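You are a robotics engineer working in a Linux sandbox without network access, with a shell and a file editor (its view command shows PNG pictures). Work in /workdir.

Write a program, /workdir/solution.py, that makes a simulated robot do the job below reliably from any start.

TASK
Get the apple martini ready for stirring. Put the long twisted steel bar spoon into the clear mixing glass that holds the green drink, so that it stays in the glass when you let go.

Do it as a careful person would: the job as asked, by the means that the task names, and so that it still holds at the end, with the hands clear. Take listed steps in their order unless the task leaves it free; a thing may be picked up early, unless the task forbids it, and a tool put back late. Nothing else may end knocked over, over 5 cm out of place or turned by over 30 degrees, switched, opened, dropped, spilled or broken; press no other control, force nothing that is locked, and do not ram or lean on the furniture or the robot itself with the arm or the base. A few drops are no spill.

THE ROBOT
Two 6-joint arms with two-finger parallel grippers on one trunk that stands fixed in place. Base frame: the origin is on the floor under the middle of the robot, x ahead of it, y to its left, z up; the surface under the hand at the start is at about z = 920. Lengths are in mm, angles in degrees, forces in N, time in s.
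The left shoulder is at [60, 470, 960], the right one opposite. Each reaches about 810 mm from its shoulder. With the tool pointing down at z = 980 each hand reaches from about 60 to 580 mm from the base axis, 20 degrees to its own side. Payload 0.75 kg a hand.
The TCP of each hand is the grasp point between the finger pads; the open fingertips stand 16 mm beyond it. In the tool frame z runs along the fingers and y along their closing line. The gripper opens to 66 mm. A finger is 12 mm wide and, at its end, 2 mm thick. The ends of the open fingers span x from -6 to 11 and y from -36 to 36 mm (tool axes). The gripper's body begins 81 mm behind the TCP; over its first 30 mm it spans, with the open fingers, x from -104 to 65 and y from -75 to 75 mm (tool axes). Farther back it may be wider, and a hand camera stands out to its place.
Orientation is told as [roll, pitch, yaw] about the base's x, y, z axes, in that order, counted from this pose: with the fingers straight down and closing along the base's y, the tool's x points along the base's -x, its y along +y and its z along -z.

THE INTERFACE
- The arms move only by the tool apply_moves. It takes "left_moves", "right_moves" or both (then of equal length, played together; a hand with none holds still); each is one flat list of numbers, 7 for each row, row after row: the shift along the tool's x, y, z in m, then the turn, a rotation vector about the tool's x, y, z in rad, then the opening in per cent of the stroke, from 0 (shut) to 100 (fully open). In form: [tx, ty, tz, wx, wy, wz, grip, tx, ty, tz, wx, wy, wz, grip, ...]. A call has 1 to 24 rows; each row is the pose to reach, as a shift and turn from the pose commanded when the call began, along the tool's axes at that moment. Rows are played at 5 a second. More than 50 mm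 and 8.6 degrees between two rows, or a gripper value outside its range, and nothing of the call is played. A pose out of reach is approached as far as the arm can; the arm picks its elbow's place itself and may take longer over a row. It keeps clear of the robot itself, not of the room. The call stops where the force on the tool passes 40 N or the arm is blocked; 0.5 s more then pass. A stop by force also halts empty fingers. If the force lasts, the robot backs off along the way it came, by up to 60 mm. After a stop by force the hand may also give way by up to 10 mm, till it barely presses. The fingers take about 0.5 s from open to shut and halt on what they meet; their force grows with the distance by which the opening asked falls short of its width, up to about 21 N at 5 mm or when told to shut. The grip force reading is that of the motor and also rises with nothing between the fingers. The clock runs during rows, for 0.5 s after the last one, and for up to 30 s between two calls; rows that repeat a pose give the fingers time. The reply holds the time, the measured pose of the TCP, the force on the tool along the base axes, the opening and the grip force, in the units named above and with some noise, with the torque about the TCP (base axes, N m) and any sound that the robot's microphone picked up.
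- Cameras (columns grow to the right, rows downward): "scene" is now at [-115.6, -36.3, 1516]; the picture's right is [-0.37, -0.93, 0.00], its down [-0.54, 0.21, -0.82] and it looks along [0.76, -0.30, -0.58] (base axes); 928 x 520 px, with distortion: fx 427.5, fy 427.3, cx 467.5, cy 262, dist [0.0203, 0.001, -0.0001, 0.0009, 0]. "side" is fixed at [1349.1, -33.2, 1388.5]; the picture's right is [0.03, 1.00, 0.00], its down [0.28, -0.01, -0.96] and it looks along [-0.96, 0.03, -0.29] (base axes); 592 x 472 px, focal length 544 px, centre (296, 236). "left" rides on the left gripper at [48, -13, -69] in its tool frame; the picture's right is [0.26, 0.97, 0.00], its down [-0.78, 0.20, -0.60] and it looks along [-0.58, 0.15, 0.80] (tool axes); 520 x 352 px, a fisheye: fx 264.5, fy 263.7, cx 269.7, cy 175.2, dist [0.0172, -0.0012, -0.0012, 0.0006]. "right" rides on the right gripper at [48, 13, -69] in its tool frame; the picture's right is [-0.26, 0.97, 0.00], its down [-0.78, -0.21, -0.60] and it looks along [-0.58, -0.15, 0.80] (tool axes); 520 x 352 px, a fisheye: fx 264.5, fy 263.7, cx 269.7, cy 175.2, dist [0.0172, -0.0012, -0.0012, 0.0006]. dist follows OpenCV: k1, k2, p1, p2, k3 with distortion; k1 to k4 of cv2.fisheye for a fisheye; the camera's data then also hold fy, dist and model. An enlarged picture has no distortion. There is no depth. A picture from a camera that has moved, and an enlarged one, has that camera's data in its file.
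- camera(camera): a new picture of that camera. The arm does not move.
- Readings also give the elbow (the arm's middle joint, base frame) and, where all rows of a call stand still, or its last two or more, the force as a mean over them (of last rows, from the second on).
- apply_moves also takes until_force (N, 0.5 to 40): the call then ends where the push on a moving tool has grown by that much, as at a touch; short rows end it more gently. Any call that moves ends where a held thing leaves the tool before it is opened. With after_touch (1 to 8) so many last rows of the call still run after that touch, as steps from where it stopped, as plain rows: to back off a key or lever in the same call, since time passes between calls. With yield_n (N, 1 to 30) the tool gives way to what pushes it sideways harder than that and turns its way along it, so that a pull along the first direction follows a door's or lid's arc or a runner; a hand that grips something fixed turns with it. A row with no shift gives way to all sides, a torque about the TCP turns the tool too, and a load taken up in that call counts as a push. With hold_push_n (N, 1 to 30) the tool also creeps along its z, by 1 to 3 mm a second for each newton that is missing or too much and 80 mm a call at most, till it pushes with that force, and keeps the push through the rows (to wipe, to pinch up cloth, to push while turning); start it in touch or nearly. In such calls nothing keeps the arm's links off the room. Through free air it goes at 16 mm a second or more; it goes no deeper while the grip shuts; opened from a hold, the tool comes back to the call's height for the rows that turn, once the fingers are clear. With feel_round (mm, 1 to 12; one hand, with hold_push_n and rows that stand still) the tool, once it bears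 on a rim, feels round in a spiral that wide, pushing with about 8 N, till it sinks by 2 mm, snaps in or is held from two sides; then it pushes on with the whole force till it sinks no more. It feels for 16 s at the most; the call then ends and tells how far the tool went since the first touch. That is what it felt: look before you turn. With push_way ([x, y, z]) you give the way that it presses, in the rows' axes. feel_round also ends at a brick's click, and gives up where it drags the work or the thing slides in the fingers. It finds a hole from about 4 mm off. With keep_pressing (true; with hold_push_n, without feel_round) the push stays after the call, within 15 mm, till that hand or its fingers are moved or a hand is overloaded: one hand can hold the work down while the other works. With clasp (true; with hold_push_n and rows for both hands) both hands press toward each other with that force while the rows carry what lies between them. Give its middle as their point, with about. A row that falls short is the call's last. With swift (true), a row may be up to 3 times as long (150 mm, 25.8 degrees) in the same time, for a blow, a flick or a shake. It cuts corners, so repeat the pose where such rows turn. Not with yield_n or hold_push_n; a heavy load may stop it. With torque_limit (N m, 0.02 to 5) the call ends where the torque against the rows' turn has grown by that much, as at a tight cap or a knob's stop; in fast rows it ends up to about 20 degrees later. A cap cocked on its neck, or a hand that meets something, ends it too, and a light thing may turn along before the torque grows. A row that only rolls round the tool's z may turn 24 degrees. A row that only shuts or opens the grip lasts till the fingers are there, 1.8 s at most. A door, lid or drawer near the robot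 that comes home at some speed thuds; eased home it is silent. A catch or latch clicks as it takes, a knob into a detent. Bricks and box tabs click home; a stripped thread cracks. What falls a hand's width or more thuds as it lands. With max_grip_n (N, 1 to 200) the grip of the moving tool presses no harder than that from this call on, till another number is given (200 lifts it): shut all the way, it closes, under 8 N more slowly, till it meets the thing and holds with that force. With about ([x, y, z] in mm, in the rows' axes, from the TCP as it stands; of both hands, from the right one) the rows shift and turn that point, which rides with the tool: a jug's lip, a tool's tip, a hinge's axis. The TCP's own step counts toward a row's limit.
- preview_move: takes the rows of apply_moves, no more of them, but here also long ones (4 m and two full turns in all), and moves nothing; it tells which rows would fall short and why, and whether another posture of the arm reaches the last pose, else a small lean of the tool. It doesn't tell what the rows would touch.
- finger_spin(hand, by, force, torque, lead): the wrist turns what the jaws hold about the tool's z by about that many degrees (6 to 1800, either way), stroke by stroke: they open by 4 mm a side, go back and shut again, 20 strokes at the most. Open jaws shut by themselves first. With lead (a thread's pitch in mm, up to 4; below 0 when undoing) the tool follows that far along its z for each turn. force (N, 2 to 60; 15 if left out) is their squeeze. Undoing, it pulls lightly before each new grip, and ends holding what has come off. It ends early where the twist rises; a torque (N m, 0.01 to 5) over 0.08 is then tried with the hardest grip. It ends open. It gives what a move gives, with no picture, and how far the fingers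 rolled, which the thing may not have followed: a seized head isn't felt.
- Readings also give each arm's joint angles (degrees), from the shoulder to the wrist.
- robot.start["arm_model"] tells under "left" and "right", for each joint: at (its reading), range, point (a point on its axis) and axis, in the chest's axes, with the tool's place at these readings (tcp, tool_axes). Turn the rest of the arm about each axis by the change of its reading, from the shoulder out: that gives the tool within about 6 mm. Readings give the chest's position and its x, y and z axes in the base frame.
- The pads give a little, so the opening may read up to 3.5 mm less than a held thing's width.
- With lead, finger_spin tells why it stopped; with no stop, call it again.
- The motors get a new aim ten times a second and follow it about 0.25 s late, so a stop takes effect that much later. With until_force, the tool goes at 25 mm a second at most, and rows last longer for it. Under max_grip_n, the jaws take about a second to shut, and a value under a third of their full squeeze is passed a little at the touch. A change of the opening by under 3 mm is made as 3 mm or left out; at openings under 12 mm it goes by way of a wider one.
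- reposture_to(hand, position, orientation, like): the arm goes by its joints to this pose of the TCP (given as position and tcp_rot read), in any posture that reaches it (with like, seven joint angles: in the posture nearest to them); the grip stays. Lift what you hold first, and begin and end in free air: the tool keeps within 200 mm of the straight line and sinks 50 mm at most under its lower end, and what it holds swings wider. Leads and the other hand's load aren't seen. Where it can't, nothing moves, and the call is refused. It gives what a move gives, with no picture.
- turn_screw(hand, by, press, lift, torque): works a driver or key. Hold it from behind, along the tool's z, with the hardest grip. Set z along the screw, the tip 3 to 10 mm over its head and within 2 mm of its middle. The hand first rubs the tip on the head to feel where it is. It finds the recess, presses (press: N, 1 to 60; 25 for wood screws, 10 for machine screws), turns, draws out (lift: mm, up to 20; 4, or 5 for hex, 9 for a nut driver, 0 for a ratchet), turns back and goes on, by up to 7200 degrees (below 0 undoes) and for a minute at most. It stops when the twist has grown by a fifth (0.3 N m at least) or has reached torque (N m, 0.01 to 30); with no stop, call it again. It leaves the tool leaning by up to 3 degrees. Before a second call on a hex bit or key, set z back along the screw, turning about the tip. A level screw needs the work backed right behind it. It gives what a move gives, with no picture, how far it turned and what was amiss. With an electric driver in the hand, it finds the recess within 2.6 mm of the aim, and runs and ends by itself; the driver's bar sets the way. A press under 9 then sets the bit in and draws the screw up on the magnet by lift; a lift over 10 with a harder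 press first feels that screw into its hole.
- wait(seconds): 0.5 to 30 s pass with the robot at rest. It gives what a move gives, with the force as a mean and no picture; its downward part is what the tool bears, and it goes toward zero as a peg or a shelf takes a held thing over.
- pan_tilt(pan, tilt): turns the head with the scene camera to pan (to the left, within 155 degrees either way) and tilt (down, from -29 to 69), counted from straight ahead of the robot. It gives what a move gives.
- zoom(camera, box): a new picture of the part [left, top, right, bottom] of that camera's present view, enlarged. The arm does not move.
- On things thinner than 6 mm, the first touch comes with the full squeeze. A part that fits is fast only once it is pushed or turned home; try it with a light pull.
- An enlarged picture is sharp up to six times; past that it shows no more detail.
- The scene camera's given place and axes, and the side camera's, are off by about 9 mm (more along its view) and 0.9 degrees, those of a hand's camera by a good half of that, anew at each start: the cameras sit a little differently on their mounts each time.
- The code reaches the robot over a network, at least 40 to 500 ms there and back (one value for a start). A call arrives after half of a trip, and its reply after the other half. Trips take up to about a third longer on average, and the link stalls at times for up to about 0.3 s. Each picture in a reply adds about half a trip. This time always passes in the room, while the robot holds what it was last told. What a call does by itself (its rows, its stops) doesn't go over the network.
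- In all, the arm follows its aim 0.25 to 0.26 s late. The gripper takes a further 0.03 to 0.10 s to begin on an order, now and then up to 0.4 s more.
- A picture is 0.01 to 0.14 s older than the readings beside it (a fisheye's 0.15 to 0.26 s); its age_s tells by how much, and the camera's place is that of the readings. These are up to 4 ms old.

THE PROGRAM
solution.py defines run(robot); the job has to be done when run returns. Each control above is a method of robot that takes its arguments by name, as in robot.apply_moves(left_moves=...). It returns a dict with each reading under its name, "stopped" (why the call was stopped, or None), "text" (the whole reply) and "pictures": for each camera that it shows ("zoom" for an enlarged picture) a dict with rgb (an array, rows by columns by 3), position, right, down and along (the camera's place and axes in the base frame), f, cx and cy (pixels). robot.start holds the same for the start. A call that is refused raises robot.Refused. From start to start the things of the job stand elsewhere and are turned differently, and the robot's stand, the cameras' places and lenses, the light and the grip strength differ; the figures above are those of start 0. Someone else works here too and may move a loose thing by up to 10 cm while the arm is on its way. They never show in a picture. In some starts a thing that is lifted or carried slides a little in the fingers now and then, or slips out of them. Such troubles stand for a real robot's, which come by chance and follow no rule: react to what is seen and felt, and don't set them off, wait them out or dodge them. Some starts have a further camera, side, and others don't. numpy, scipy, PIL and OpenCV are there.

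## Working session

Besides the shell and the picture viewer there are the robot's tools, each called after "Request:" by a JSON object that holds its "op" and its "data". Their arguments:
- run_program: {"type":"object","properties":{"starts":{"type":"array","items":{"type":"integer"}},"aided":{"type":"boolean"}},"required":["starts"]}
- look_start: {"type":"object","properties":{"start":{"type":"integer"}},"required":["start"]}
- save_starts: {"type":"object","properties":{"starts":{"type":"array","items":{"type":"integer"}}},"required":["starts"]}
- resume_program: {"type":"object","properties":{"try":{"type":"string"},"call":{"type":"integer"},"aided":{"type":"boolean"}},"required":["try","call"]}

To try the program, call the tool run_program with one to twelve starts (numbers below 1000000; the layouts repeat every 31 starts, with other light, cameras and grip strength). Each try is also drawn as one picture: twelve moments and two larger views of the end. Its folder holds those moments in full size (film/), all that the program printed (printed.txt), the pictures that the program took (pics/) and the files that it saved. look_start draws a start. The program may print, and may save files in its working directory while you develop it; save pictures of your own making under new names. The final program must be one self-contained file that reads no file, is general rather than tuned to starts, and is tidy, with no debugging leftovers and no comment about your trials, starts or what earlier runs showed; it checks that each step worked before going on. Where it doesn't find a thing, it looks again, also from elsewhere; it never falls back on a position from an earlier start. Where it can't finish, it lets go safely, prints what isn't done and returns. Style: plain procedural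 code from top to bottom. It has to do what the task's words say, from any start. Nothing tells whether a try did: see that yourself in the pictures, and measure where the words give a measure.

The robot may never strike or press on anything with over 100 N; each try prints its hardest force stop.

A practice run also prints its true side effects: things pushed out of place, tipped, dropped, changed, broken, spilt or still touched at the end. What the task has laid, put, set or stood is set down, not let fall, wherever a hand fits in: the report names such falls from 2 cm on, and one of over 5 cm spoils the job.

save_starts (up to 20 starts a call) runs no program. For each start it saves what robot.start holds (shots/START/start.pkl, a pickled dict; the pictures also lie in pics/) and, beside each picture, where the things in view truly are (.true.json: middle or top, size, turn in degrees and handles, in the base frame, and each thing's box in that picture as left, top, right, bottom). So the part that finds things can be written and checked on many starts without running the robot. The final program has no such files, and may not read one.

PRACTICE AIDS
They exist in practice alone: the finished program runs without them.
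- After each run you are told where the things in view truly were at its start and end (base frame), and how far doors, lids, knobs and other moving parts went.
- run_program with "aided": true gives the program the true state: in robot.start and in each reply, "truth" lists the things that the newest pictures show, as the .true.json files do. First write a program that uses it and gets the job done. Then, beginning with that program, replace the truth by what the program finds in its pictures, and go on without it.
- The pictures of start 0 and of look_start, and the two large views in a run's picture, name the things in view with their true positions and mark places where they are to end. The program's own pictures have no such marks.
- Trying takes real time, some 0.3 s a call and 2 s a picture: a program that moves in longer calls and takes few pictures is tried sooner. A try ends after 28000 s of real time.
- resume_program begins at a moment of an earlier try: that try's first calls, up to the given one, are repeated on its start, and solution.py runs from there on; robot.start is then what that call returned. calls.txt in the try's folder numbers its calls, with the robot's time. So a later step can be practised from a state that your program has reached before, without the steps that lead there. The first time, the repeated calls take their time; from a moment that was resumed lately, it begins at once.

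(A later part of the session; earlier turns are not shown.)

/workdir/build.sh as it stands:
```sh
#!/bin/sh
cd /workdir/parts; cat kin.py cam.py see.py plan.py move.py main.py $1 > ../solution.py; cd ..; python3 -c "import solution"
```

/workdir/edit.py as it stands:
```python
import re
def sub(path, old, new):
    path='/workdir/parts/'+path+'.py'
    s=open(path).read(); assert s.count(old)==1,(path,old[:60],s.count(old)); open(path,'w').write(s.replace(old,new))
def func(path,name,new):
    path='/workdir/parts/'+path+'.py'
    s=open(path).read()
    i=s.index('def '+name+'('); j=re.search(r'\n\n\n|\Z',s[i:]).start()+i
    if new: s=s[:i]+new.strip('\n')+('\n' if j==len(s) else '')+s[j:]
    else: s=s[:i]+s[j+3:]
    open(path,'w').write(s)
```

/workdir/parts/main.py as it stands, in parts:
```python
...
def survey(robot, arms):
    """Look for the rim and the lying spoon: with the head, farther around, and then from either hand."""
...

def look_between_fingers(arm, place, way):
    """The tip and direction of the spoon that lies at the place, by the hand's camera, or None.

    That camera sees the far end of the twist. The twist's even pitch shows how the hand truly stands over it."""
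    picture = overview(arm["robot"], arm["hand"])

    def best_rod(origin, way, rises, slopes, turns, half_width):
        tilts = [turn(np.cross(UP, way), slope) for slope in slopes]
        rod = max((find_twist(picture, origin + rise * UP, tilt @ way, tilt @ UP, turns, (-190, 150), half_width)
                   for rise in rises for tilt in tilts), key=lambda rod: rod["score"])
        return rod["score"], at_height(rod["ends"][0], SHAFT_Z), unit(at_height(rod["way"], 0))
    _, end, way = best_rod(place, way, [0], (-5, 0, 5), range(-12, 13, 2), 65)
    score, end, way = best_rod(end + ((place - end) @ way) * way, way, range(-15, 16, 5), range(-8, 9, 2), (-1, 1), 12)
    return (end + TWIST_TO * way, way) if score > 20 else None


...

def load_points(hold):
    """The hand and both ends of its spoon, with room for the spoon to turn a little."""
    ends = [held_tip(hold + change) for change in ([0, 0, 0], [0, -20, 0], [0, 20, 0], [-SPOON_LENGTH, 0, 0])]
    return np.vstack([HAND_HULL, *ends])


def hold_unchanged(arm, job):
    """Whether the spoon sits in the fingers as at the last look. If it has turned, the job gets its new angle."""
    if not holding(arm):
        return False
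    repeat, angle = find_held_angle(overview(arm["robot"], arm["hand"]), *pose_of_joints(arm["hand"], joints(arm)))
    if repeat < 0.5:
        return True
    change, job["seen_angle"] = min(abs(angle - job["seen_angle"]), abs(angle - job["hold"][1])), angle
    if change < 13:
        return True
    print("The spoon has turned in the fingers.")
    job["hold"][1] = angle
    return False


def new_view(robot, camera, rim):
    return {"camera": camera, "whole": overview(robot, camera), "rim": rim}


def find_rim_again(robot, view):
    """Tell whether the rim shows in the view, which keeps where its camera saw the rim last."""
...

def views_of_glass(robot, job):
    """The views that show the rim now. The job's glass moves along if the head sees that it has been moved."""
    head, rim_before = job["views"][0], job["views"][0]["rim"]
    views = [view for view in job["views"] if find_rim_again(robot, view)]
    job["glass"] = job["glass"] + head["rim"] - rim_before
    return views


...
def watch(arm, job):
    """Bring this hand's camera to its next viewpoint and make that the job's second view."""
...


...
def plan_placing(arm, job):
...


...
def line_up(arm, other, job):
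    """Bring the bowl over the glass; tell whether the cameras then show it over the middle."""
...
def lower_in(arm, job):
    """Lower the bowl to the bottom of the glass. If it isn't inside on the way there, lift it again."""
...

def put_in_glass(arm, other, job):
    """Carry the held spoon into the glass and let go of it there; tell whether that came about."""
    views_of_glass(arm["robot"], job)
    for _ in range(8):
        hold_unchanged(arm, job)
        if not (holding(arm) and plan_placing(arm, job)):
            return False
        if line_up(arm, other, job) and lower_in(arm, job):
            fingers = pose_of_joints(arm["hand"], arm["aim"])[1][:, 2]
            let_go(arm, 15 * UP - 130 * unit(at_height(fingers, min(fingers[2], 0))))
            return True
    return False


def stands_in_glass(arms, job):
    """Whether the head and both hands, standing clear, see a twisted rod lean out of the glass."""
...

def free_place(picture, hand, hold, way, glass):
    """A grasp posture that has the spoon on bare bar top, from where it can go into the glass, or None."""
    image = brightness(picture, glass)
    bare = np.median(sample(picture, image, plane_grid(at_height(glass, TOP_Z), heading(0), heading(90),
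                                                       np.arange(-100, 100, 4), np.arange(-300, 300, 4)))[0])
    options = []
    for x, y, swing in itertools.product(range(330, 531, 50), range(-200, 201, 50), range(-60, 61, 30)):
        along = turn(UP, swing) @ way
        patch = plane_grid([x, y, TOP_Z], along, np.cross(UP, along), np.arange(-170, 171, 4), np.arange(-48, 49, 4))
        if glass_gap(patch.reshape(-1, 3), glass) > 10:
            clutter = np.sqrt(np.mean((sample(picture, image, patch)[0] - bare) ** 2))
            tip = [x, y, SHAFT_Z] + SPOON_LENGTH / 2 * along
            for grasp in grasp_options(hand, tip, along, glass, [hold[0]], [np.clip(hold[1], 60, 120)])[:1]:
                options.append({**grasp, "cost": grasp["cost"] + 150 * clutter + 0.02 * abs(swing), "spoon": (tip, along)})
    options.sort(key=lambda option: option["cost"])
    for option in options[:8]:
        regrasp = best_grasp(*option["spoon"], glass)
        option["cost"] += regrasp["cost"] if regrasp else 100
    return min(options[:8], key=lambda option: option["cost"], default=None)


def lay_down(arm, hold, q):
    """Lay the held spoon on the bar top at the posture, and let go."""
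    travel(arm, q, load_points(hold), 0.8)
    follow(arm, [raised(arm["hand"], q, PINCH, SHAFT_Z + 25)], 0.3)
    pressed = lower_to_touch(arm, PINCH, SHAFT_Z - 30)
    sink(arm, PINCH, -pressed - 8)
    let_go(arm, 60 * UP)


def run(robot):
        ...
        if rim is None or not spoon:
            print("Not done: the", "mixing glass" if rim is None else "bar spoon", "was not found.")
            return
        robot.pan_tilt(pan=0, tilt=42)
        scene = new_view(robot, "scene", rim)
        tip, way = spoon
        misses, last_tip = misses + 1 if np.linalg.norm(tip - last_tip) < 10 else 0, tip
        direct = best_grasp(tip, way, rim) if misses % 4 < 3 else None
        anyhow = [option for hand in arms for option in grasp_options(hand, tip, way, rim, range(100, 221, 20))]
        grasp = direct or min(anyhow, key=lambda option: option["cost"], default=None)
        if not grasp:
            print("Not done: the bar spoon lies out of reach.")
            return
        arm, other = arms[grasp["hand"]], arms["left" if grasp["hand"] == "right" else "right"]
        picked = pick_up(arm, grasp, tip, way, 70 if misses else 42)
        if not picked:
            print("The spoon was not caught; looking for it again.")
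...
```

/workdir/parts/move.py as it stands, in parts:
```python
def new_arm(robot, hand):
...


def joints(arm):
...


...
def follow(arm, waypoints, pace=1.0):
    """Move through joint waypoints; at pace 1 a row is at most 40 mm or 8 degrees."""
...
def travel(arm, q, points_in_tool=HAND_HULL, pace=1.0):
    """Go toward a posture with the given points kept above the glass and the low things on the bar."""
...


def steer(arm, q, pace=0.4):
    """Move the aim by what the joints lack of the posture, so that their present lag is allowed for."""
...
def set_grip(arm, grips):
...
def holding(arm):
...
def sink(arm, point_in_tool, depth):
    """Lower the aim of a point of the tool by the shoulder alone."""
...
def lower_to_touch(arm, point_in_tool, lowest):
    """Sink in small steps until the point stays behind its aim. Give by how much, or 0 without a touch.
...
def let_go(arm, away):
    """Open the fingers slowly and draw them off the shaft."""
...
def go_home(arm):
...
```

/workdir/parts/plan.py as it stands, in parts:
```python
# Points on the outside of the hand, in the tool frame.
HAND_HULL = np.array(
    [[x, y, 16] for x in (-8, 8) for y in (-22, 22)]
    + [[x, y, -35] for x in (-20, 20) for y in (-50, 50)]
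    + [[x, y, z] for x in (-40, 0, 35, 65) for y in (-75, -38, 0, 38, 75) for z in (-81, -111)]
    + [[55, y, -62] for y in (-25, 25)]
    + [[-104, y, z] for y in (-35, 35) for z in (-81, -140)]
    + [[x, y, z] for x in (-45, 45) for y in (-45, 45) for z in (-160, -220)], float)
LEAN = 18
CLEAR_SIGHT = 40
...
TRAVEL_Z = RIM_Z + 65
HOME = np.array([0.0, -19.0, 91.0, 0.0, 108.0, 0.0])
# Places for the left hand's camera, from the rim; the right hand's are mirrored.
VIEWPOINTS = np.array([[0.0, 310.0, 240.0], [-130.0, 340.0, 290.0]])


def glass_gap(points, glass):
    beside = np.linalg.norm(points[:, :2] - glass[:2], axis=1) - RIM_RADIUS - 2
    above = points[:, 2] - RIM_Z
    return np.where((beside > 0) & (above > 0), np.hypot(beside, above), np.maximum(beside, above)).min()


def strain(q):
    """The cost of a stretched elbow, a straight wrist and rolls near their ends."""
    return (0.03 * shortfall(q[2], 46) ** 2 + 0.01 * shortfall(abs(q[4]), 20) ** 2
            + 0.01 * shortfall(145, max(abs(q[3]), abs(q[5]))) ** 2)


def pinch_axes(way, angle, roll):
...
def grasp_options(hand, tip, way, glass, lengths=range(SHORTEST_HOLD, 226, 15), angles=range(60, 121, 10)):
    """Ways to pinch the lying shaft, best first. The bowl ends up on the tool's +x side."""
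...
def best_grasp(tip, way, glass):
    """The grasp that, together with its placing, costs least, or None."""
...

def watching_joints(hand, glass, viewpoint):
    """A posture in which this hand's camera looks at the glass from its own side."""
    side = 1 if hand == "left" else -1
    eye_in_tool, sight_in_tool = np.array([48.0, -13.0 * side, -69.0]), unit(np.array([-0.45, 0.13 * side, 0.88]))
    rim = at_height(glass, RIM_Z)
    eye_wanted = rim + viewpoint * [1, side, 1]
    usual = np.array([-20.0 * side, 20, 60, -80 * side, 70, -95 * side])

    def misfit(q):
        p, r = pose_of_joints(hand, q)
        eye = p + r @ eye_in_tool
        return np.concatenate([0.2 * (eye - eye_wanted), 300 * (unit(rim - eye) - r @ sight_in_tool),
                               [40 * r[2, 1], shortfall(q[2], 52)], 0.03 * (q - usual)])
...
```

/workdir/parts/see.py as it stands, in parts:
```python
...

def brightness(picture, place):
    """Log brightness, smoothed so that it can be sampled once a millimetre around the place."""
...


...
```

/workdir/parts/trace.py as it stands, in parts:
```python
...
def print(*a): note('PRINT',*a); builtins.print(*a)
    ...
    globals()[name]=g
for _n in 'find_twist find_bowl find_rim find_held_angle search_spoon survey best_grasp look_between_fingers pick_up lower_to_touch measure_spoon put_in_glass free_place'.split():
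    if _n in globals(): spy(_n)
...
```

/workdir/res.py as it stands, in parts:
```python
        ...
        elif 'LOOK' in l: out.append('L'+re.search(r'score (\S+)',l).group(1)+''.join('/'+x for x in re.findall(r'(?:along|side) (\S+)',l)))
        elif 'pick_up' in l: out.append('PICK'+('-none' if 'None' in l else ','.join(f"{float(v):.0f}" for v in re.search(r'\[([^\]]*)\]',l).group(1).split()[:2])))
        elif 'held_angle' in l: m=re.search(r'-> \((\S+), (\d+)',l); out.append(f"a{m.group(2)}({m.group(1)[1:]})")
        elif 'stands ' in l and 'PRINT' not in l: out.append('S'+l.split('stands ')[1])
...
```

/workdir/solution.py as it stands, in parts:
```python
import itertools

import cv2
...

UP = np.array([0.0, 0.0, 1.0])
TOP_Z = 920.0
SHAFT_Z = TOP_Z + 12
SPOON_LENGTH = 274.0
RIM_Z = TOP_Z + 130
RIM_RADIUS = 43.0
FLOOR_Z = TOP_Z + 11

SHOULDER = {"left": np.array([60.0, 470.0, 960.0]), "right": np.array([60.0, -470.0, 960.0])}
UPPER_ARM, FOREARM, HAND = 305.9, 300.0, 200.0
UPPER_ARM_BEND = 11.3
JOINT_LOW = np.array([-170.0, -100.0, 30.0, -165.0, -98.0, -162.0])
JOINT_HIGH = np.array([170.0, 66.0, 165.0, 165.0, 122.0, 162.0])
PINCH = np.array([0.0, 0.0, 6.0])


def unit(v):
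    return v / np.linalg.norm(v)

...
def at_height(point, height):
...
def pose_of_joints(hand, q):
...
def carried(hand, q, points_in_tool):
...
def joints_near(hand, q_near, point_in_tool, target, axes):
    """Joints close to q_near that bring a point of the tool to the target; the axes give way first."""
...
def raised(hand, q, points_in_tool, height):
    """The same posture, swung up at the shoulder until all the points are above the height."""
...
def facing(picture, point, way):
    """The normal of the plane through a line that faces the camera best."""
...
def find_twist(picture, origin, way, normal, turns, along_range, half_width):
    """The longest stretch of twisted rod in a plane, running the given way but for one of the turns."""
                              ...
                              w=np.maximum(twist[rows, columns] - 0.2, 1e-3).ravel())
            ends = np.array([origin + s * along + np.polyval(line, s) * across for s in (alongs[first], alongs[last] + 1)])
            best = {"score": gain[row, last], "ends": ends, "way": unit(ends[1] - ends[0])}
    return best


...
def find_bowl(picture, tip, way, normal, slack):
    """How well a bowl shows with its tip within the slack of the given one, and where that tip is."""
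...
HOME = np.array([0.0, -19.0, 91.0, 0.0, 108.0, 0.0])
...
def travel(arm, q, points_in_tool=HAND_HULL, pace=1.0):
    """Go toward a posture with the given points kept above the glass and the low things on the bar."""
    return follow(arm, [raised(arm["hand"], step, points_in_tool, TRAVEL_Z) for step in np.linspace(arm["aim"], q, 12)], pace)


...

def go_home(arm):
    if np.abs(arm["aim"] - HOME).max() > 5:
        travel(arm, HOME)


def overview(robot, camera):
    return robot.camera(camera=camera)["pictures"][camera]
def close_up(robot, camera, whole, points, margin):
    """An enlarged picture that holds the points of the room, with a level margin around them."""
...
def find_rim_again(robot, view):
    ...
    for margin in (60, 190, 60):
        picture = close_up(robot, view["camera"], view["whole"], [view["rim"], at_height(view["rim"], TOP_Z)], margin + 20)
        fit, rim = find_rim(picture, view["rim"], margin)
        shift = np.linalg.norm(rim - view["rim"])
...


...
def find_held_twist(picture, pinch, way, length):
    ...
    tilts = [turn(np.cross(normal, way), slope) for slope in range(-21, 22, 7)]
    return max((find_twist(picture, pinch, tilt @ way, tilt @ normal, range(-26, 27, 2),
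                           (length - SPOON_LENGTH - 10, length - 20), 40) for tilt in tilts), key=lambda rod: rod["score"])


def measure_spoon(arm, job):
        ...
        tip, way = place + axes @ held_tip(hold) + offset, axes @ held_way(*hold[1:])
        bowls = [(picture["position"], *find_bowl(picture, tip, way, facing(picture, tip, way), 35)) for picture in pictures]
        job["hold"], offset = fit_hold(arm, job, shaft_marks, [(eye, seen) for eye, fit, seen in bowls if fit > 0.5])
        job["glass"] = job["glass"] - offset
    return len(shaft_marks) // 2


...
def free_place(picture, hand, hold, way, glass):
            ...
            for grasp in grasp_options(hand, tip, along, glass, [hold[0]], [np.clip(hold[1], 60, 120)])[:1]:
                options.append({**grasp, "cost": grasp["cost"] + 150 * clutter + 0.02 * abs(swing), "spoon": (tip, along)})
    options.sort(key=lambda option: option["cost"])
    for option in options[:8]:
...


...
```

Request:
{"op": "run_program", "data": {"starts": [32,33,34,35,38,40,41,42,44,45,46,47], "aided": true}}

```text
start 32: the program ran to its end; ended at 102 s after 75 calls; force stops 0; side effects: none; picture: runs/012_start32/film.png
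truly, at the start (base frame, mm): bar spoon middle [330.0, 132.0, 932.0], turned -82.0 degrees; mixing glass middle [474.0, -115.0, 985.0], turned -47.0 degrees; ice tongs middle [558.0, -415.0, 931.0], turned -87.0 degrees; measuring jug middle [620.0, 423.0, 974.0], turned -78.0 degrees; measuring teaspoon middle [549.0, 235.0, 923.0], turned -81.0 degrees
truly, at the end (base frame, mm): bar spoon middle [444.0, -132.0, 1047.0], turned 32.0 degrees; mixing glass middle [474.0, -115.0, 985.0], turned -47.0 degrees; ice tongs middle [558.0, -415.0, 931.0], turned -87.0 degrees; measuring teaspoon middle [549.0, 235.0, 923.0], turned -81.0 degrees; measuring tablespoon middle [632.0, 226.0, 925.0], turned -86.0 degrees
The bar spoon stands in the mixing glass.
calls 75 time 96.4

start 33: the program ran to its end; ended at 95 s after 75 calls; force stops 0; side effects: none; picture: runs/012_start33/film.png
truly, at the start (base frame, mm): bar spoon middle [405.0, -95.0, 932.0], turned -175.0 degrees; mixing glass middle [456.0, 59.0, 985.0], turned -176.0 degrees; ice tongs middle [608.0, -415.0, 931.0], turned -87.0 degrees; measuring jug middle [670.0, 423.0, 974.0], turned -78.0 degrees
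truly, at the end (base frame, mm): bar spoon middle [490.0, 57.0, 1047.0], turned 176.0 degrees; mixing glass middle [456.0, 59.0, 985.0], turned -176.0 degrees
The bar spoon stands in the mixing glass.
calls 75 time 89.4

start 34: the program ran to its end; ended at 82 s after 72 calls; force stops 0; side effects: none; picture: runs/012_start34/film.png
truly, at the start (base frame, mm): bar spoon middle [492.0, -131.0, 932.0], turned 138.0 degrees; mixing glass middle [520.0, 58.0, 985.0], turned -51.0 degrees; ice tongs middle [608.0, -365.0, 931.0], turned -87.0 degrees; measuring jug middle [670.0, 473.0, 974.0], turned -78.0 degrees; measuring teaspoon middle [599.0, 285.0, 923.0], turned -81.0 degrees
truly, at the end (base frame, mm): bar spoon middle [554.0, 59.0, 1047.0], turned 178.0 degrees; mixing glass middle [520.0, 58.0, 985.0], turned -51.0 degrees; measuring teaspoon middle [599.0, 285.0, 923.0], turned -81.0 degrees; ice tongs middle [608.0, -365.0, 931.0], turned -87.0 degrees; measuring jug middle [670.0, 473.0, 974.0], turned -78.0 degrees; measuring tablespoon middle [682.0, 276.0, 925.0], turned -86.0 degrees
The bar spoon stands in the mixing glass.
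calls 72 time 78.1

start 35: the program ran to its end; ended at 83 s after 69 calls; force stops 0; side effects: none; picture: runs/012_start35/film.png
truly, at the start (base frame, mm): bar spoon middle [357.0, 69.0, 932.0], turned 174.0 degrees; mixing glass middle [430.0, -85.0, 985.0], turned 38.0 degrees; ice tongs middle [558.0, -365.0, 931.0], turned -87.0 degrees; measuring jug middle [620.0, 473.0, 974.0], turned -78.0 degrees; measuring teaspoon middle [549.0, 285.0, 923.0], turned -81.0 degrees
truly, at the end (base frame, mm): bar spoon middle [440.0, -117.0, 1047.0], turned 105.0 degrees; mixing glass middle [430.0, -85.0, 985.0], turned 38.0 degrees; ice tongs middle [558.0, -365.0, 931.0], turned -87.0 degrees; measuring teaspoon middle [549.0, 285.0, 923.0], turned -81.0 degrees
The bar spoon stands in the mixing glass.
calls 69 time 79.4

start 38: the program ran to its end; ended at 126 s after 107 calls; force stops 0; side effects: none; picture: runs/012_start38/film.png
truly, at the start (base frame, mm): bar spoon middle [429.0, 169.0, 932.0], turned -112.0 degrees; mixing glass middle [461.0, -88.0, 985.0], turned -120.0 degrees; ice tongs middle [558.0, -365.0, 931.0], turned -87.0 degrees; measuring jug middle [620.0, 473.0, 974.0], turned -78.0 degrees; measuring teaspoon middle [549.0, 285.0, 923.0], turned -81.0 degrees
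truly, at the end (base frame, mm): bar spoon middle [490.0, -68.0, 1048.0], turned -150.0 degrees; mixing glass middle [461.0, -88.0, 985.0], turned -120.0 degrees; ice tongs middle [558.0, -365.0, 931.0], turned -87.0 degrees; measuring teaspoon middle [549.0, 285.0, 923.0], turned -81.0 degrees
The spoon was not caught; looking for it again.
The bar spoon stands in the mixing glass.
calls 107 time 121.1

start 40: the program ran to its end; ended at 73 s after 66 calls; force stops 0; side effects: none; picture: runs/012_start40/film.png
truly, at the start (base frame, mm): bar spoon middle [323.0, 209.0, 932.0], turned -74.0 degrees; mixing glass middle [404.0, -58.0, 985.0], turned 89.0 degrees; ice tongs middle [608.0, -365.0, 931.0], turned -87.0 degrees; measuring jug middle [670.0, 473.0, 974.0], turned -78.0 degrees; measuring teaspoon middle [599.0, 285.0, 923.0], turned -81.0 degrees
truly, at the end (base frame, mm): bar spoon middle [422.0, -87.0, 1047.0], turned 120.0 degrees; mixing glass middle [404.0, -58.0, 985.0], turned 89.0 degrees
The bar spoon stands in the mixing glass.
calls 66 time 71.2

start 41: the program ran to its end; ended at 106 s after 79 calls; force stops 0; side effects: none; picture: runs/012_start41/film.png
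truly, at the start (base frame, mm): bar spoon middle [360.0, -201.0, 932.0], turned 124.0 degrees; mixing glass middle [451.0, 35.0, 985.0], turned 59.0 degrees; ice tongs middle [558.0, -465.0, 931.0], turned -87.0 degrees; measuring jug middle [620.0, 373.0, 974.0], turned -78.0 degrees; lemon half middle [615.0, 676.0, 932.0], turned -90.0 degrees
truly, at the end (base frame, mm): bar spoon middle [471.0, 62.0, 1047.0], turned -124.0 degrees; mixing glass middle [451.0, 35.0, 985.0], turned 59.0 degrees; measuring jug middle [620.0, 373.0, 974.0], turned -78.0 degrees; measuring teaspoon middle [549.0, 185.0, 923.0], turned -81.0 degrees
The spoon was not caught; looking for it again.
The bar spoon stands in the mixing glass.
calls 79 time 102.3

start 42: the program ran to its end; ended at 100 s after 62 calls; force stops 0; side effects: none; picture: runs/012_start42/film.png
truly, at the start (base frame, mm): bar spoon middle [514.0, -198.0, 932.0], turned 90.0 degrees; mixing glass middle [376.0, -30.0, 985.0], turned -144.0 degrees; ice tongs middle [608.0, -415.0, 931.0], turned -87.0 degrees; measuring jug middle [670.0, 423.0, 974.0], turned -78.0 degrees
truly, at the end (base frame, mm): bar spoon middle [392.0, 0.0, 1047.0], turned -119.0 degrees; mixing glass middle [376.0, -30.0, 985.0], turned -144.0 degrees
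The bar spoon stands in the mixing glass.
calls 62 time 93.0

start 44: the program ran to its end; ended at 90 s after 64 calls; force stops 0; side effects: none; picture: runs/012_start44/film.png
truly, at the start (base frame, mm): bar spoon middle [343.0, -232.0, 932.0], turned 73.0 degrees; mixing glass middle [499.0, -141.0, 985.0], turned -119.0 degrees; ice tongs middle [608.0, -415.0, 931.0], turned -87.0 degrees; measuring jug middle [670.0, 423.0, 974.0], turned -78.0 degrees
truly, at the end (base frame, mm): bar spoon middle [527.0, -121.0, 1047.0], turned -141.0 degrees; mixing glass middle [499.0, -141.0, 985.0], turned -119.0 degrees; ice tongs middle [608.0, -415.0, 931.0], turned -87.0 degrees; measuring teaspoon middle [599.0, 235.0, 923.0], turned -81.0 degrees; measuring tablespoon middle [682.0, 226.0, 925.0], turned -86.0 degrees
The bar spoon stands in the mixing glass.
calls 64 time 85.1

start 45: the program ran to its end; ended at 81 s after 72 calls; force stops 0; side effects: none; picture: runs/012_start45/film.png
truly, at the start (base frame, mm): bar spoon middle [314.0, -115.0, 932.0], turned 97.0 degrees; mixing glass middle [540.0, -139.0, 985.0], turned 135.0 degrees; ice tongs middle [608.0, -415.0, 931.0], turned -87.0 degrees; measuring jug middle [670.0, 423.0, 974.0], turned -78.0 degrees
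truly, at the end (base frame, mm): bar spoon middle [569.0, -120.0, 1047.0], turned -146.0 degrees; mixing glass middle [540.0, -139.0, 985.0], turned 135.0 degrees; ice tongs middle [608.0, -415.0, 931.0], turned -87.0 degrees; measuring teaspoon middle [599.0, 235.0, 923.0], turned -81.0 degrees; measuring tablespoon middle [682.0, 226.0, 925.0], turned -86.0 degrees
The bar spoon stands in the mixing glass.
calls 72 time 77.6

start 46: the program ran to its end; ended at 104 s after 68 calls; force stops 0; side effects: none; picture: runs/012_start46/film.png
truly, at the start (base frame, mm): bar spoon middle [306.0, -87.0, 932.0], turned 92.0 degrees; mixing glass middle [412.0, -3.0, 985.0], turned -6.0 degrees; ice tongs middle [558.0, -365.0, 931.0], turned -87.0 degrees; measuring jug middle [620.0, 473.0, 974.0], turned -78.0 degrees; measuring teaspoon middle [549.0, 285.0, 923.0], turned -81.0 degrees
truly, at the end (base frame, mm): bar spoon middle [437.0, 21.0, 1047.0], turned -128.0 degrees; mixing glass middle [412.0, -3.0, 985.0], turned -6.0 degrees; measuring teaspoon middle [549.0, 285.0, 923.0], turned -81.0 degrees; ice tongs middle [558.0, -365.0, 931.0], turned -87.0 degrees
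The bar spoon stands in the mixing glass.
calls 68 time 96.7

start 47: the program ran to its end; ended at 126 s after 87 calls; force stops 0; side effects: none; picture: runs/012_start47/film.png
truly, at the start (base frame, mm): bar spoon middle [366.0, -326.0, 932.0], turned 120.0 degrees; mixing glass middle [432.0, -48.0, 985.0], turned 171.0 degrees; ice tongs middle [558.0, -465.0, 931.0], turned -87.0 degrees; measuring jug middle [620.0, 373.0, 974.0], turned -78.0 degrees; lemon half middle [615.0, 676.0, 932.0], turned -90.0 degrees; lemon half middle [585.0, 727.0, 932.0], turned 50.0 degrees
truly, at the end (base frame, mm): bar spoon middle [448.0, -18.0, 1047.0], turned -123.0 degrees; mixing glass middle [432.0, -48.0, 985.0], turned 171.0 degrees; measuring teaspoon middle [549.0, 185.0, 923.0], turned -81.0 degrees; ice tongs middle [558.0, -465.0, 931.0], turned -87.0 degrees; measuring jug middle [620.0, 373.0, 974.0], turned -78.0 degrees
The spoon was not caught; looking for it again.
The bar spoon stands in the mixing glass.
calls 87 time 118.5
```

```bash
cd /workdir && python3 res.py 012
```

```text
start32 L124/-15/2 L90/-11/1 L79/-14/1 L59/-7/0 PICK183,81 a78(.00) a74(.75) M2 e(-4,-1,2)h(172,74,2)t(18,-5,57) a70(.76) a74(.79) M2 e(-3,-0,2)h(170,74,1)t(1,1,40) a74(.64) M2 e(-2,4,2)h(173,71,-0)t(11,2,-99) STrue [15 68 24]
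start33 L64/-20/9 L51/-6/5 L44/-3/4 L35/-16/3 PICK181,81 a70(.99) a70(.88) M2 e(-10,3,3)h(183,68,0)t(31,38,46) a74(.78) a70(.82) M2 e(-7,3,2)h(179,67,0)t(-3,-2,43) a74(.77) M2 e(-4,-1,-1)h(186,67,-0)t(-6,-5,-100) STrue [86 62 48]
start34 L72/7/4 L64/6/1 L64/-24/1 L46/-1/-1 PICK183,80 a78(.64) a78(.72) M2 e(6,-0,-1)h(172,73,2)t(16,13,59) a78(.67) M2 e(7,-1,-2)h(172,73,2)t(-2,3,38) a82(.57) M2 e(4,2,-2)h(176,73,3)t(-18,4,-95) STrue [55 43 51]
start35 L69/-12/-12 L55/-2/-10 L47/-1/-9 L43/-17/-8 PICK170,80 a78(.86) a78(.76) M2 e(-4,-1,2)h(175,76,3)t(23,5,39) a78(.74) M2 e(-3,0,3)h(174,76,3)t(3,0,30) a78(.62) M2 e(1,-1,-5)h(183,75,2)t(-1,10,-104) STrue [39 69 43]
start38 L101/-11/-5 L17 PICK-none <The spoon was not caught; lo> L93/-33/-1 L60/-2/-6 L64/-9/-3 L42/-7/-1 PICK184,80 a74(.86) a78(.61) M2 e(-2,-4,2)h(164,70,-6)t(-16,-22,64) a78(.60) a78(.71) M1 e(-3,-2,4)h(160,69,-8)t(-5,1,49) M2 e(-4,-2,3)h(162,68,-6)t(-1,2,47) a78(.65) a78(.72) M2 e(-6,-2,3)h(160,67,-5)t(3,0,41) a74(.62) M2 e(-3,-3,-2)h(168,67,-5)t(-8,-8,-100) STrue [85 19 77]
start40 L104/-8/5 L82/-3/5 L70/-18/3 L51/-1/3 PICK192,81 a78(.06) a78(.85) M2 e(-1,-1,4)h(189,79,-0)t(0,5,44) a74(.55) M2 e(-3,-3,-3)h(196,77,0)t(-6,6,-103) STrue [56 72 68]
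start41 L75/-9/-5 L18 PICK-none <The spoon was not caught; lo> L73/-7/-4 L72/0/-3 L70/4/-3 L57/4/-2 PICK194,80 a82(.98) a74(.91) M2 e(-0,-0,2)h(198,80,1)t(8,1,38) a82(.70) M1 e(-2,3,1)h(200,82,3)t(-16,-9,-94) STrue [71 50 67]
start42 L93/-4/3 L78/-2/1 L68/-4/1 L54/6/-1 PICK188,80 a78(.76) a78(.58) M2 e(0,3,2)h(177,79,-0)t(-8,-1,61) a82(.41) M2 e(-3,-0,-9)h(186,76,-3)t(-1,-12,-102) STrue [ 86 69 114]
start44 L80/5/-1 L66/-6/-1 L56/2/-1 L45/8/-1 PICK192,80 a82(.97) a78(.80) M2 e(-1,0,1)h(188,81,-1)t(-2,2,44) a82(.56) M1 e(-1,2,-4)h(195,80,-1)t(-10,-4,-102) STrue [ 80 27 100]
start45 L74/8/4 L58/1/2 L58/-2/2 L32/10/1 PICK191,80 a78(.75) a82(.38) M2 e(1,1,2)h(174,78,-0)t(14,8,59) a82(.34) M2 e(4,3,1)h(175,79,-1)t(5,3,23) a102(.23) M1 e(-0,1,-6)h(182,77,-1)t(-11,-6,-102) STrue [70 27 74]
start46 L85/6/-6 L74/4/-4 L75/4/-3 L55/1/-2 PICK176,80 a82(.77) a82(.42) M2 e(-7,3,2)h(171,75,3)t(4,14,45) a78(.46) M2 e(-2,2,2)h(174,76,6)t(-4,-1,40) a86(.35) M2 e(-3,2,-7)h(184,76,6)t(-7,-10,-105) STrue [94 36 70]
start47 L77/6/2 L42/61/2 PICK-none <The spoon was not caught; lo> L81/-18/1 L63/7/1 L67/13/1 L56/11/-0 PICK196,80 a78(.60) a82(.53) M2 e(8,1,-3)h(186,77,4)t(-7,15,52) a78(.51) M2 e(10,2,-2)h(186,78,4)t(-2,1,45) a82(.36) M2 e(1,2,-2)h(185,78,5)t(-13,-6,-94) STrue [67 37 67]
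```

```bash
cd /workdir && mkdir -p old/v12 && cp parts/*.py old/v12/ && python3 - <<'EOF'
from edit import *
sub('kin','''import itertools
''','''"""Put the twisted bar spoon into the mixing glass that holds the green drink.

One hand pinches the shaft, turns the spoon upright and lowers it into the glass, while the head
and the other hand watch. Lengths are in mm and angles in degrees, in the base frame unless a
name says otherwise. A "way" is a unit direction; the spoon's runs toward its bowl.
"""
import itertools
''')
sub('kin','''UP = np.array([0.0, 0.0, 1.0])
TOP_Z = 920.0
SHAFT_Z = TOP_Z + 12
SPOON_LENGTH = 274.0
RIM_Z = TOP_Z + 130
RIM_RADIUS = 43.0
FLOOR_Z = TOP_Z + 11

''','''UP = np.array([0.0, 0.0, 1.0])
TOP_Z = 920.0

# The spoon. Places on it count from the bowl's tip.
SPOON_LENGTH = 274.0
BOWL_HALF_LENGTH = 21
TWIST_FROM, TWIST_TO = 54, 261
TWIST_PITCH = 9.6
SHAFT_Z = TOP_Z + 12

# The mixing glass.
RIM_RADIUS = 43.0
RIM_Z = TOP_Z + 130
FLOOR_Z = TOP_Z + 11
DRINK_Z = FLOOR_Z + 20

# The arms. PINCH, where the shaft is held, and HAND_HULL, the hand's outside, are in the tool frame.
''')
s=open('parts/plan.py').read()
hull=s[s.index('HAND_HULL = '):s.index('LEAN = 18')]
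open('parts/plan.py','w').write('\n\n# Planning\n\n'+s[s.index('def glass_gap'):])
sub('kin','''PINCH = np.array([0.0, 0.0, 6.0])


''','''HOME = np.array([0.0, -19.0, 91.0, 0.0, 108.0, 0.0])
PINCH = np.array([0.0, 0.0, 6.0])
'''+hull+'''
# How the job is done.
ATTEMPTS = 14
SHORTEST_HOLD = 180  # from the tip to the pinch, so that the hand stays above the rim
LEAN = 18  # of the spoon when it is let go
CLEAR_SIGHT = 40  # between the fingers and the head's line of sight, so that the hand doesn't hide the spoon
TRAVEL_Z = RIM_Z + 65
VIEWPOINTS = np.array([[0.0, 310.0, 240.0], [-130.0, 340.0, 290.0]])  # of the left hand's camera, from the rim


# Geometry and kinematics

''')
s=open('parts/see.py').read(); open('parts/see.py','w').write('\n\n# Finding things in pictures\n\n'+s[s.index('def brightness'):])
s=open('parts/cam.py').read(); open('parts/cam.py','w').write('\n\n# Camera geometry\n\n'+s.lstrip('\n'))
s=open('parts/move.py').read(); open('parts/move.py','w').write('\n\n# Moving\n\n'+s.lstrip('\n'))
s=open('parts/main.py').read(); open('parts/main.py','w').write('\n\n# Looking for the glass and the spoon\n\n'+s.lstrip('\n'))

# move the view helpers ahead of the pick-up
s=open('parts/main.py').read()
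i,j=s.index('def new_view'),s.index('def views_of_glass')
block=s[i:j]; s=s[:i]+s[j:]
s=s.replace('def look_between_fingers',block+'# Picking the spoon up\n\ndef look_between_fingers')
s=s.replace('def load_points','# Putting the spoon into the glass\n\ndef load_points')
s=s.replace('def free_place','# Laying the spoon down for a better grasp\n\ndef free_place')
open('parts/main.py','w').write(s)

func('main','pick_up','''
def reach_shaft(arm, grasp, spoon, scene, doubt):
    """Bring the open fingers down around the shaft, looking at each stage.

    Give the place to pinch, the spoon's way, the length from there to the tip and the sum of the corrections;
    or None if the glass has been moved, or the spoon by more than the doubt."""
    hand, (length, angle, _), q, (tip, way) = arm["hand"], grasp["hold"], grasp["q"], spoon
    place, rim, offset = tip - length * way, scene["rim"], np.zeros(3)
    arm["grip"] = 100
    if not (travel(arm, q) and stands_still(arm["robot"], scene, rim)
            and follow(arm, [raised(hand, q, PINCH, SHAFT_Z + 75)], 0.6)):
        return None
    arm["grip"] = 50
    for next_height in (40, 20, 0, None):
        seen = look_between_fingers(arm, place, way)
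        if not (seen and stands_still(arm["robot"], scene, rim)):
            return None
        shift, way = seen[0] - length * seen[1] - place, seen[1]
        if grasp["hold"][0] < SHORTEST_HOLD:  # the twist's end is out of sight then
            shift -= (shift @ way) * way
        if np.linalg.norm(shift) > doubt:
            return None
        slide = np.clip(length + shift @ way, grasp["hold"][0] - 5, grasp["hold"][0] + 10) - length
        place, length, offset, doubt = place + shift - slide * way, length + slide, offset + shift, 35
        q = joints_near(hand, q, PINCH, place, pinch_axes(way, angle, grasp["roll"]))
        if next_height and not steer(arm, raised(hand, q, PINCH, SHAFT_Z + next_height)):
            return None
        if next_height == 0:
            pressed = lower_to_touch(arm, PINCH, SHAFT_Z - 30)
            if not (pressed and sink(arm, PINCH, 0.3 * abs(grasp["roll"]) - pressed)):
                return None
    return place, way, length, offset


def pick_up(arm, grasp, spoon, scene, doubt):
    """Pinch the lying shaft and lift it. Give the job, which is what is known of the hold and the glass, or None."""
    reached = reach_shaft(arm, grasp, spoon, scene, doubt)
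    if not reached:
        return None
    place, way, length, offset = reached
    pinch, axes = carried(arm["hand"], joints(arm), PINCH), pose_of_joints(arm["hand"], joints(arm))[1]
    if abs(np.cross(way, pinch - place)[2]) > 12:
        return None
    if not set_grip(arm, [36, 24, 12, 0, 0, 0]):
        set_grip(arm, [0, 0, 0])
    if not holding(arm):
        return None
    angle = np.degrees(np.arctan2(way @ axes[:, 0], way @ axes[:, 2]))
    hold = np.array([length + (place - pinch) @ way, angle, 0])
    follow(arm, [raised(arm["hand"], arm["aim"], load_points(hold), TRAVEL_Z)], 0.5)
    if not holding(arm):
        return None
    return {"hold": hold, "seen_angle": angle, "glass": scene["rim"] + offset, "placing": None,
            "views": [scene], "viewpoints": itertools.cycle(VIEWPOINTS)}
''')
sub('main','# Picking the spoon up\n\n','''def stands_still(robot, view, rim):
    """Whether the view gives no sign that the glass has left the place of that rim."""
    find_rim_again(robot, view)
    return np.linalg.norm(view["rim"] - rim) < 15


# Picking the spoon up

''')
s=open('parts/main.py').read()
i=s.index('def load_points'); j=s.index('def hold_unchanged'); lp=s[i:j]; open('parts/main.py','w').write(s[:i]+s[j:])
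sub('plan','def strain(q):',lp+'def strain(q):')
sub('plan','def watching_joints','''def interim_grasp(tip, way, glass):
    """The easiest grasp anywhere on the shaft, which will do for laying the spoon elsewhere, or None."""
    options = [option for hand in SHOULDER for option in grasp_options(hand, tip, way, glass, range(100, 221, 20))]
    return min(options, key=lambda option: option["cost"], default=None)


def watching_joints''')
func('main','put_in_glass','''
def put_in_glass(arm, other, job):
    """Carry the held spoon into the glass and let go of it there. Where that can't be done, keep hold of it."""
    views_of_glass(arm["robot"], job)
    for _ in range(8):
        hold_unchanged(arm, job)
        if not (holding(arm) and plan_placing(arm, job)):
            return
        if line_up(arm, other, job) and lower_in(arm, job):
            fingers = pose_of_joints(arm["hand"], arm["aim"])[1][:, 2]
            let_go(arm, 15 * UP - 130 * unit(at_height(fingers, min(fingers[2], 0))))
            return
''')
func('main','lay_down','''
def lay_down(arm, job, way, grasp):
    """Lay the held spoon on a free place of the bar top, or else where it was grasped, and let go."""
    hold_unchanged(arm, job)
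    q = (free_place(job["views"][0]["whole"], arm["hand"], job["hold"], way, job["glass"]) or grasp)["q"]
    if travel(arm, q, load_points(job["hold"]), 0.8) or holding(arm):
        follow(arm, [raised(arm["hand"], q, PINCH, SHAFT_Z + 25)], 0.3)
        pressed = lower_to_touch(arm, PINCH, SHAFT_Z - 30)
        sink(arm, PINCH, -pressed - 8)
        let_go(arm, 60 * UP)
''')
func('main','run','''
# The job

def attempt(arms, scene, spoon, misses):
    """Take the spoon and put it into the glass, or lay it where that will be easier; tell whether it is in the glass."""
    direct = best_grasp(*spoon, scene["rim"]) if misses % 4 < 3 else None
    grasp = direct or interim_grasp(*spoon, scene["rim"])
    arm, other = arms[grasp["hand"]], arms["left" if grasp["hand"] == "right" else "right"]
    job = pick_up(arm, grasp, spoon, scene, 70 if misses else 42)
    if not job:
        print("The spoon is not in the hand; looking for it again.")
        set_grip(arm, [50, 50])
        return False
    if direct:
        put_in_glass(arm, other, job)
    if not holding(arm):
        return stands_in_glass(arms, job)
    print("Laying the spoon down to take it better.")
    go_home(other)
    lay_down(arm, job, spoon[1], grasp)
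    return False


def run(robot):
    arms = {hand: new_arm(robot, hand) for hand in SHOULDER}
    last_tip, misses = np.zeros(3), 0
    for _ in range(ATTEMPTS):
        rim, spoon = survey(robot, arms)
        if rim is None or not spoon:
            print("Not done: the", "mixing glass" if rim is None else "bar spoon", "was not found.")
            return
        if not interim_grasp(*spoon, rim):
            print("Not done: the bar spoon lies where no hand can take it.")
            return
        misses = misses + 1 if np.linalg.norm(spoon[0] - last_tip) < 10 else 0
        last_tip = spoon[0]
        robot.pan_tilt(pan=0, tilt=42)
        if attempt(arms, new_view(robot, "scene", rim), spoon, misses):
            print("The bar spoon stands in the mixing glass.")
            return
        for arm in arms.values():
            go_home(arm)
    print("Not done: the bar spoon is not in the mixing glass.")
''')
sub('plan','range(100, 221, 20)','range(105, 226, 15)')
sub('trace',"pick_up lower_to_touch measure_spoon put_in_glass","reach_shaft stands_still lower_to_touch measure_spoon")
EOF
python3 - <<'EOF'
s=open('/workdir/res.py').read()
i=s.index("        elif 'pick_up'"); j=s.index("        elif 'held_angle'")
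s=s[:i]+"        elif 'reach_shaft' in l: out.append('PICK'+('-none' if 'None' in l else re.search(r'>, (\\d+)',l).group(1)))\n        elif 'stands_still' in l: out+=['GLASSMOVED']*('False' in l)\n"+s[j:]
s=s.replace("({m.group(1)[1:]})","({m.group(1).lstrip('0')})")
open('/workdir/res.py','w').write(s)
EOF
./build.sh trace.py && python3 -m pyflakes solution.py 2>&1 | head; ./build.sh && awk 'length>120{print FILENAME": "FNR": "length}' solution.py; ./build.sh trace.py
```

```text
python3.13: No module named pyflakes
solution.py: 258: 123
solution.py: 468: 126
solution.py: 583: 123
solution.py: 734: 123
solution.py: 747: 125
solution.py: 846: 123
solution.py: 868: 121
```

```bash
cd /workdir && python3 - <<'EOF'
from edit import *
sub('main','''    if travel(arm, q, load_points(job["hold"]), 0.8) or holding(arm):
        follow(arm, [raised(arm["hand"], q, PINCH, SHAFT_Z + 25)], 0.3)
''','''    if any(travel(arm, q, load_points(job["hold"]), 0.8) for _ in range(3)) and holding(arm):
        follow(arm, [raised(arm["hand"], q, PINCH, SHAFT_Z + 25)], 0.3)
    if holding(arm):
''')
func('move','go_home','''
def go_home(arm):
    for _ in range(3):
        if np.abs(arm["aim"] - HOME).max() > 5:
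            travel(arm, HOME)
''')
sub('see','''            ends = np.array([origin + s * along + np.polyval(line, s) * across for s in (alongs[first], alongs[last] + 1)])
''','''            ends = np.array([origin + s * along + np.polyval(line, s) * across
                             for s in (alongs[first], alongs[last] + 1)])
''')
sub('move','''    return follow(arm, [raised(arm["hand"], step, points_in_tool, TRAVEL_Z) for step in np.linspace(arm["aim"], q, 12)], pace)
''','''    steps = np.linspace(arm["aim"], q, 12)
    return follow(arm, [raised(arm["hand"], step, points_in_tool, TRAVEL_Z) for step in steps], pace)
''')
sub('main','''        picture = close_up(robot, view["camera"], view["whole"], [view["rim"], at_height(view["rim"], TOP_Z)], margin + 20)
''','''        rim_and_foot = [view["rim"], at_height(view["rim"], TOP_Z)]
        picture = close_up(robot, view["camera"], view["whole"], rim_and_foot, margin + 20)
''')
sub('main','''    return max((find_twist(picture, pinch, tilt @ way, tilt @ normal, range(-26, 27, 2),
                           (length - SPOON_LENGTH - 10, length - 20), 40) for tilt in tilts), key=lambda rod: rod["score"])
''','''    stretch = (length - SPOON_LENGTH - 10, length - 20)
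    rods = [find_twist(picture, pinch, tilt @ way, tilt @ normal, range(-26, 27, 2), stretch, 40) for tilt in tilts]
    return max(rods, key=lambda rod: rod["score"])
''')
sub('main','''        bowls = [(picture["position"], *find_bowl(picture, tip, way, facing(picture, tip, way), 35)) for picture in pictures]
''','''        bowls = [(picture["position"], *find_bowl(picture, tip, way, facing(picture, tip, way), 35))
                 for picture in pictures]
''')
sub('main','''                options.append({**grasp, "cost": grasp["cost"] + 150 * clutter + 0.02 * abs(swing), "spoon": (tip, along)})
''','''                cost = grasp["cost"] + 150 * clutter + 0.02 * abs(swing)
                options.append({**grasp, "cost": cost, "spoon": (tip, along)})
''')
sub('main','''"""Take the spoon and put it into the glass, or lay it where that will be easier; tell whether it is in the glass."""''','''"""Put the spoon into the glass, or lay it where that will be easier; tell whether it is in the glass."""''')
EOF
./build.sh && awk 'length>120{print FILENAME": "FNR": "length}' solution.py; ./build.sh trace.py
```

```text
(no output)
```

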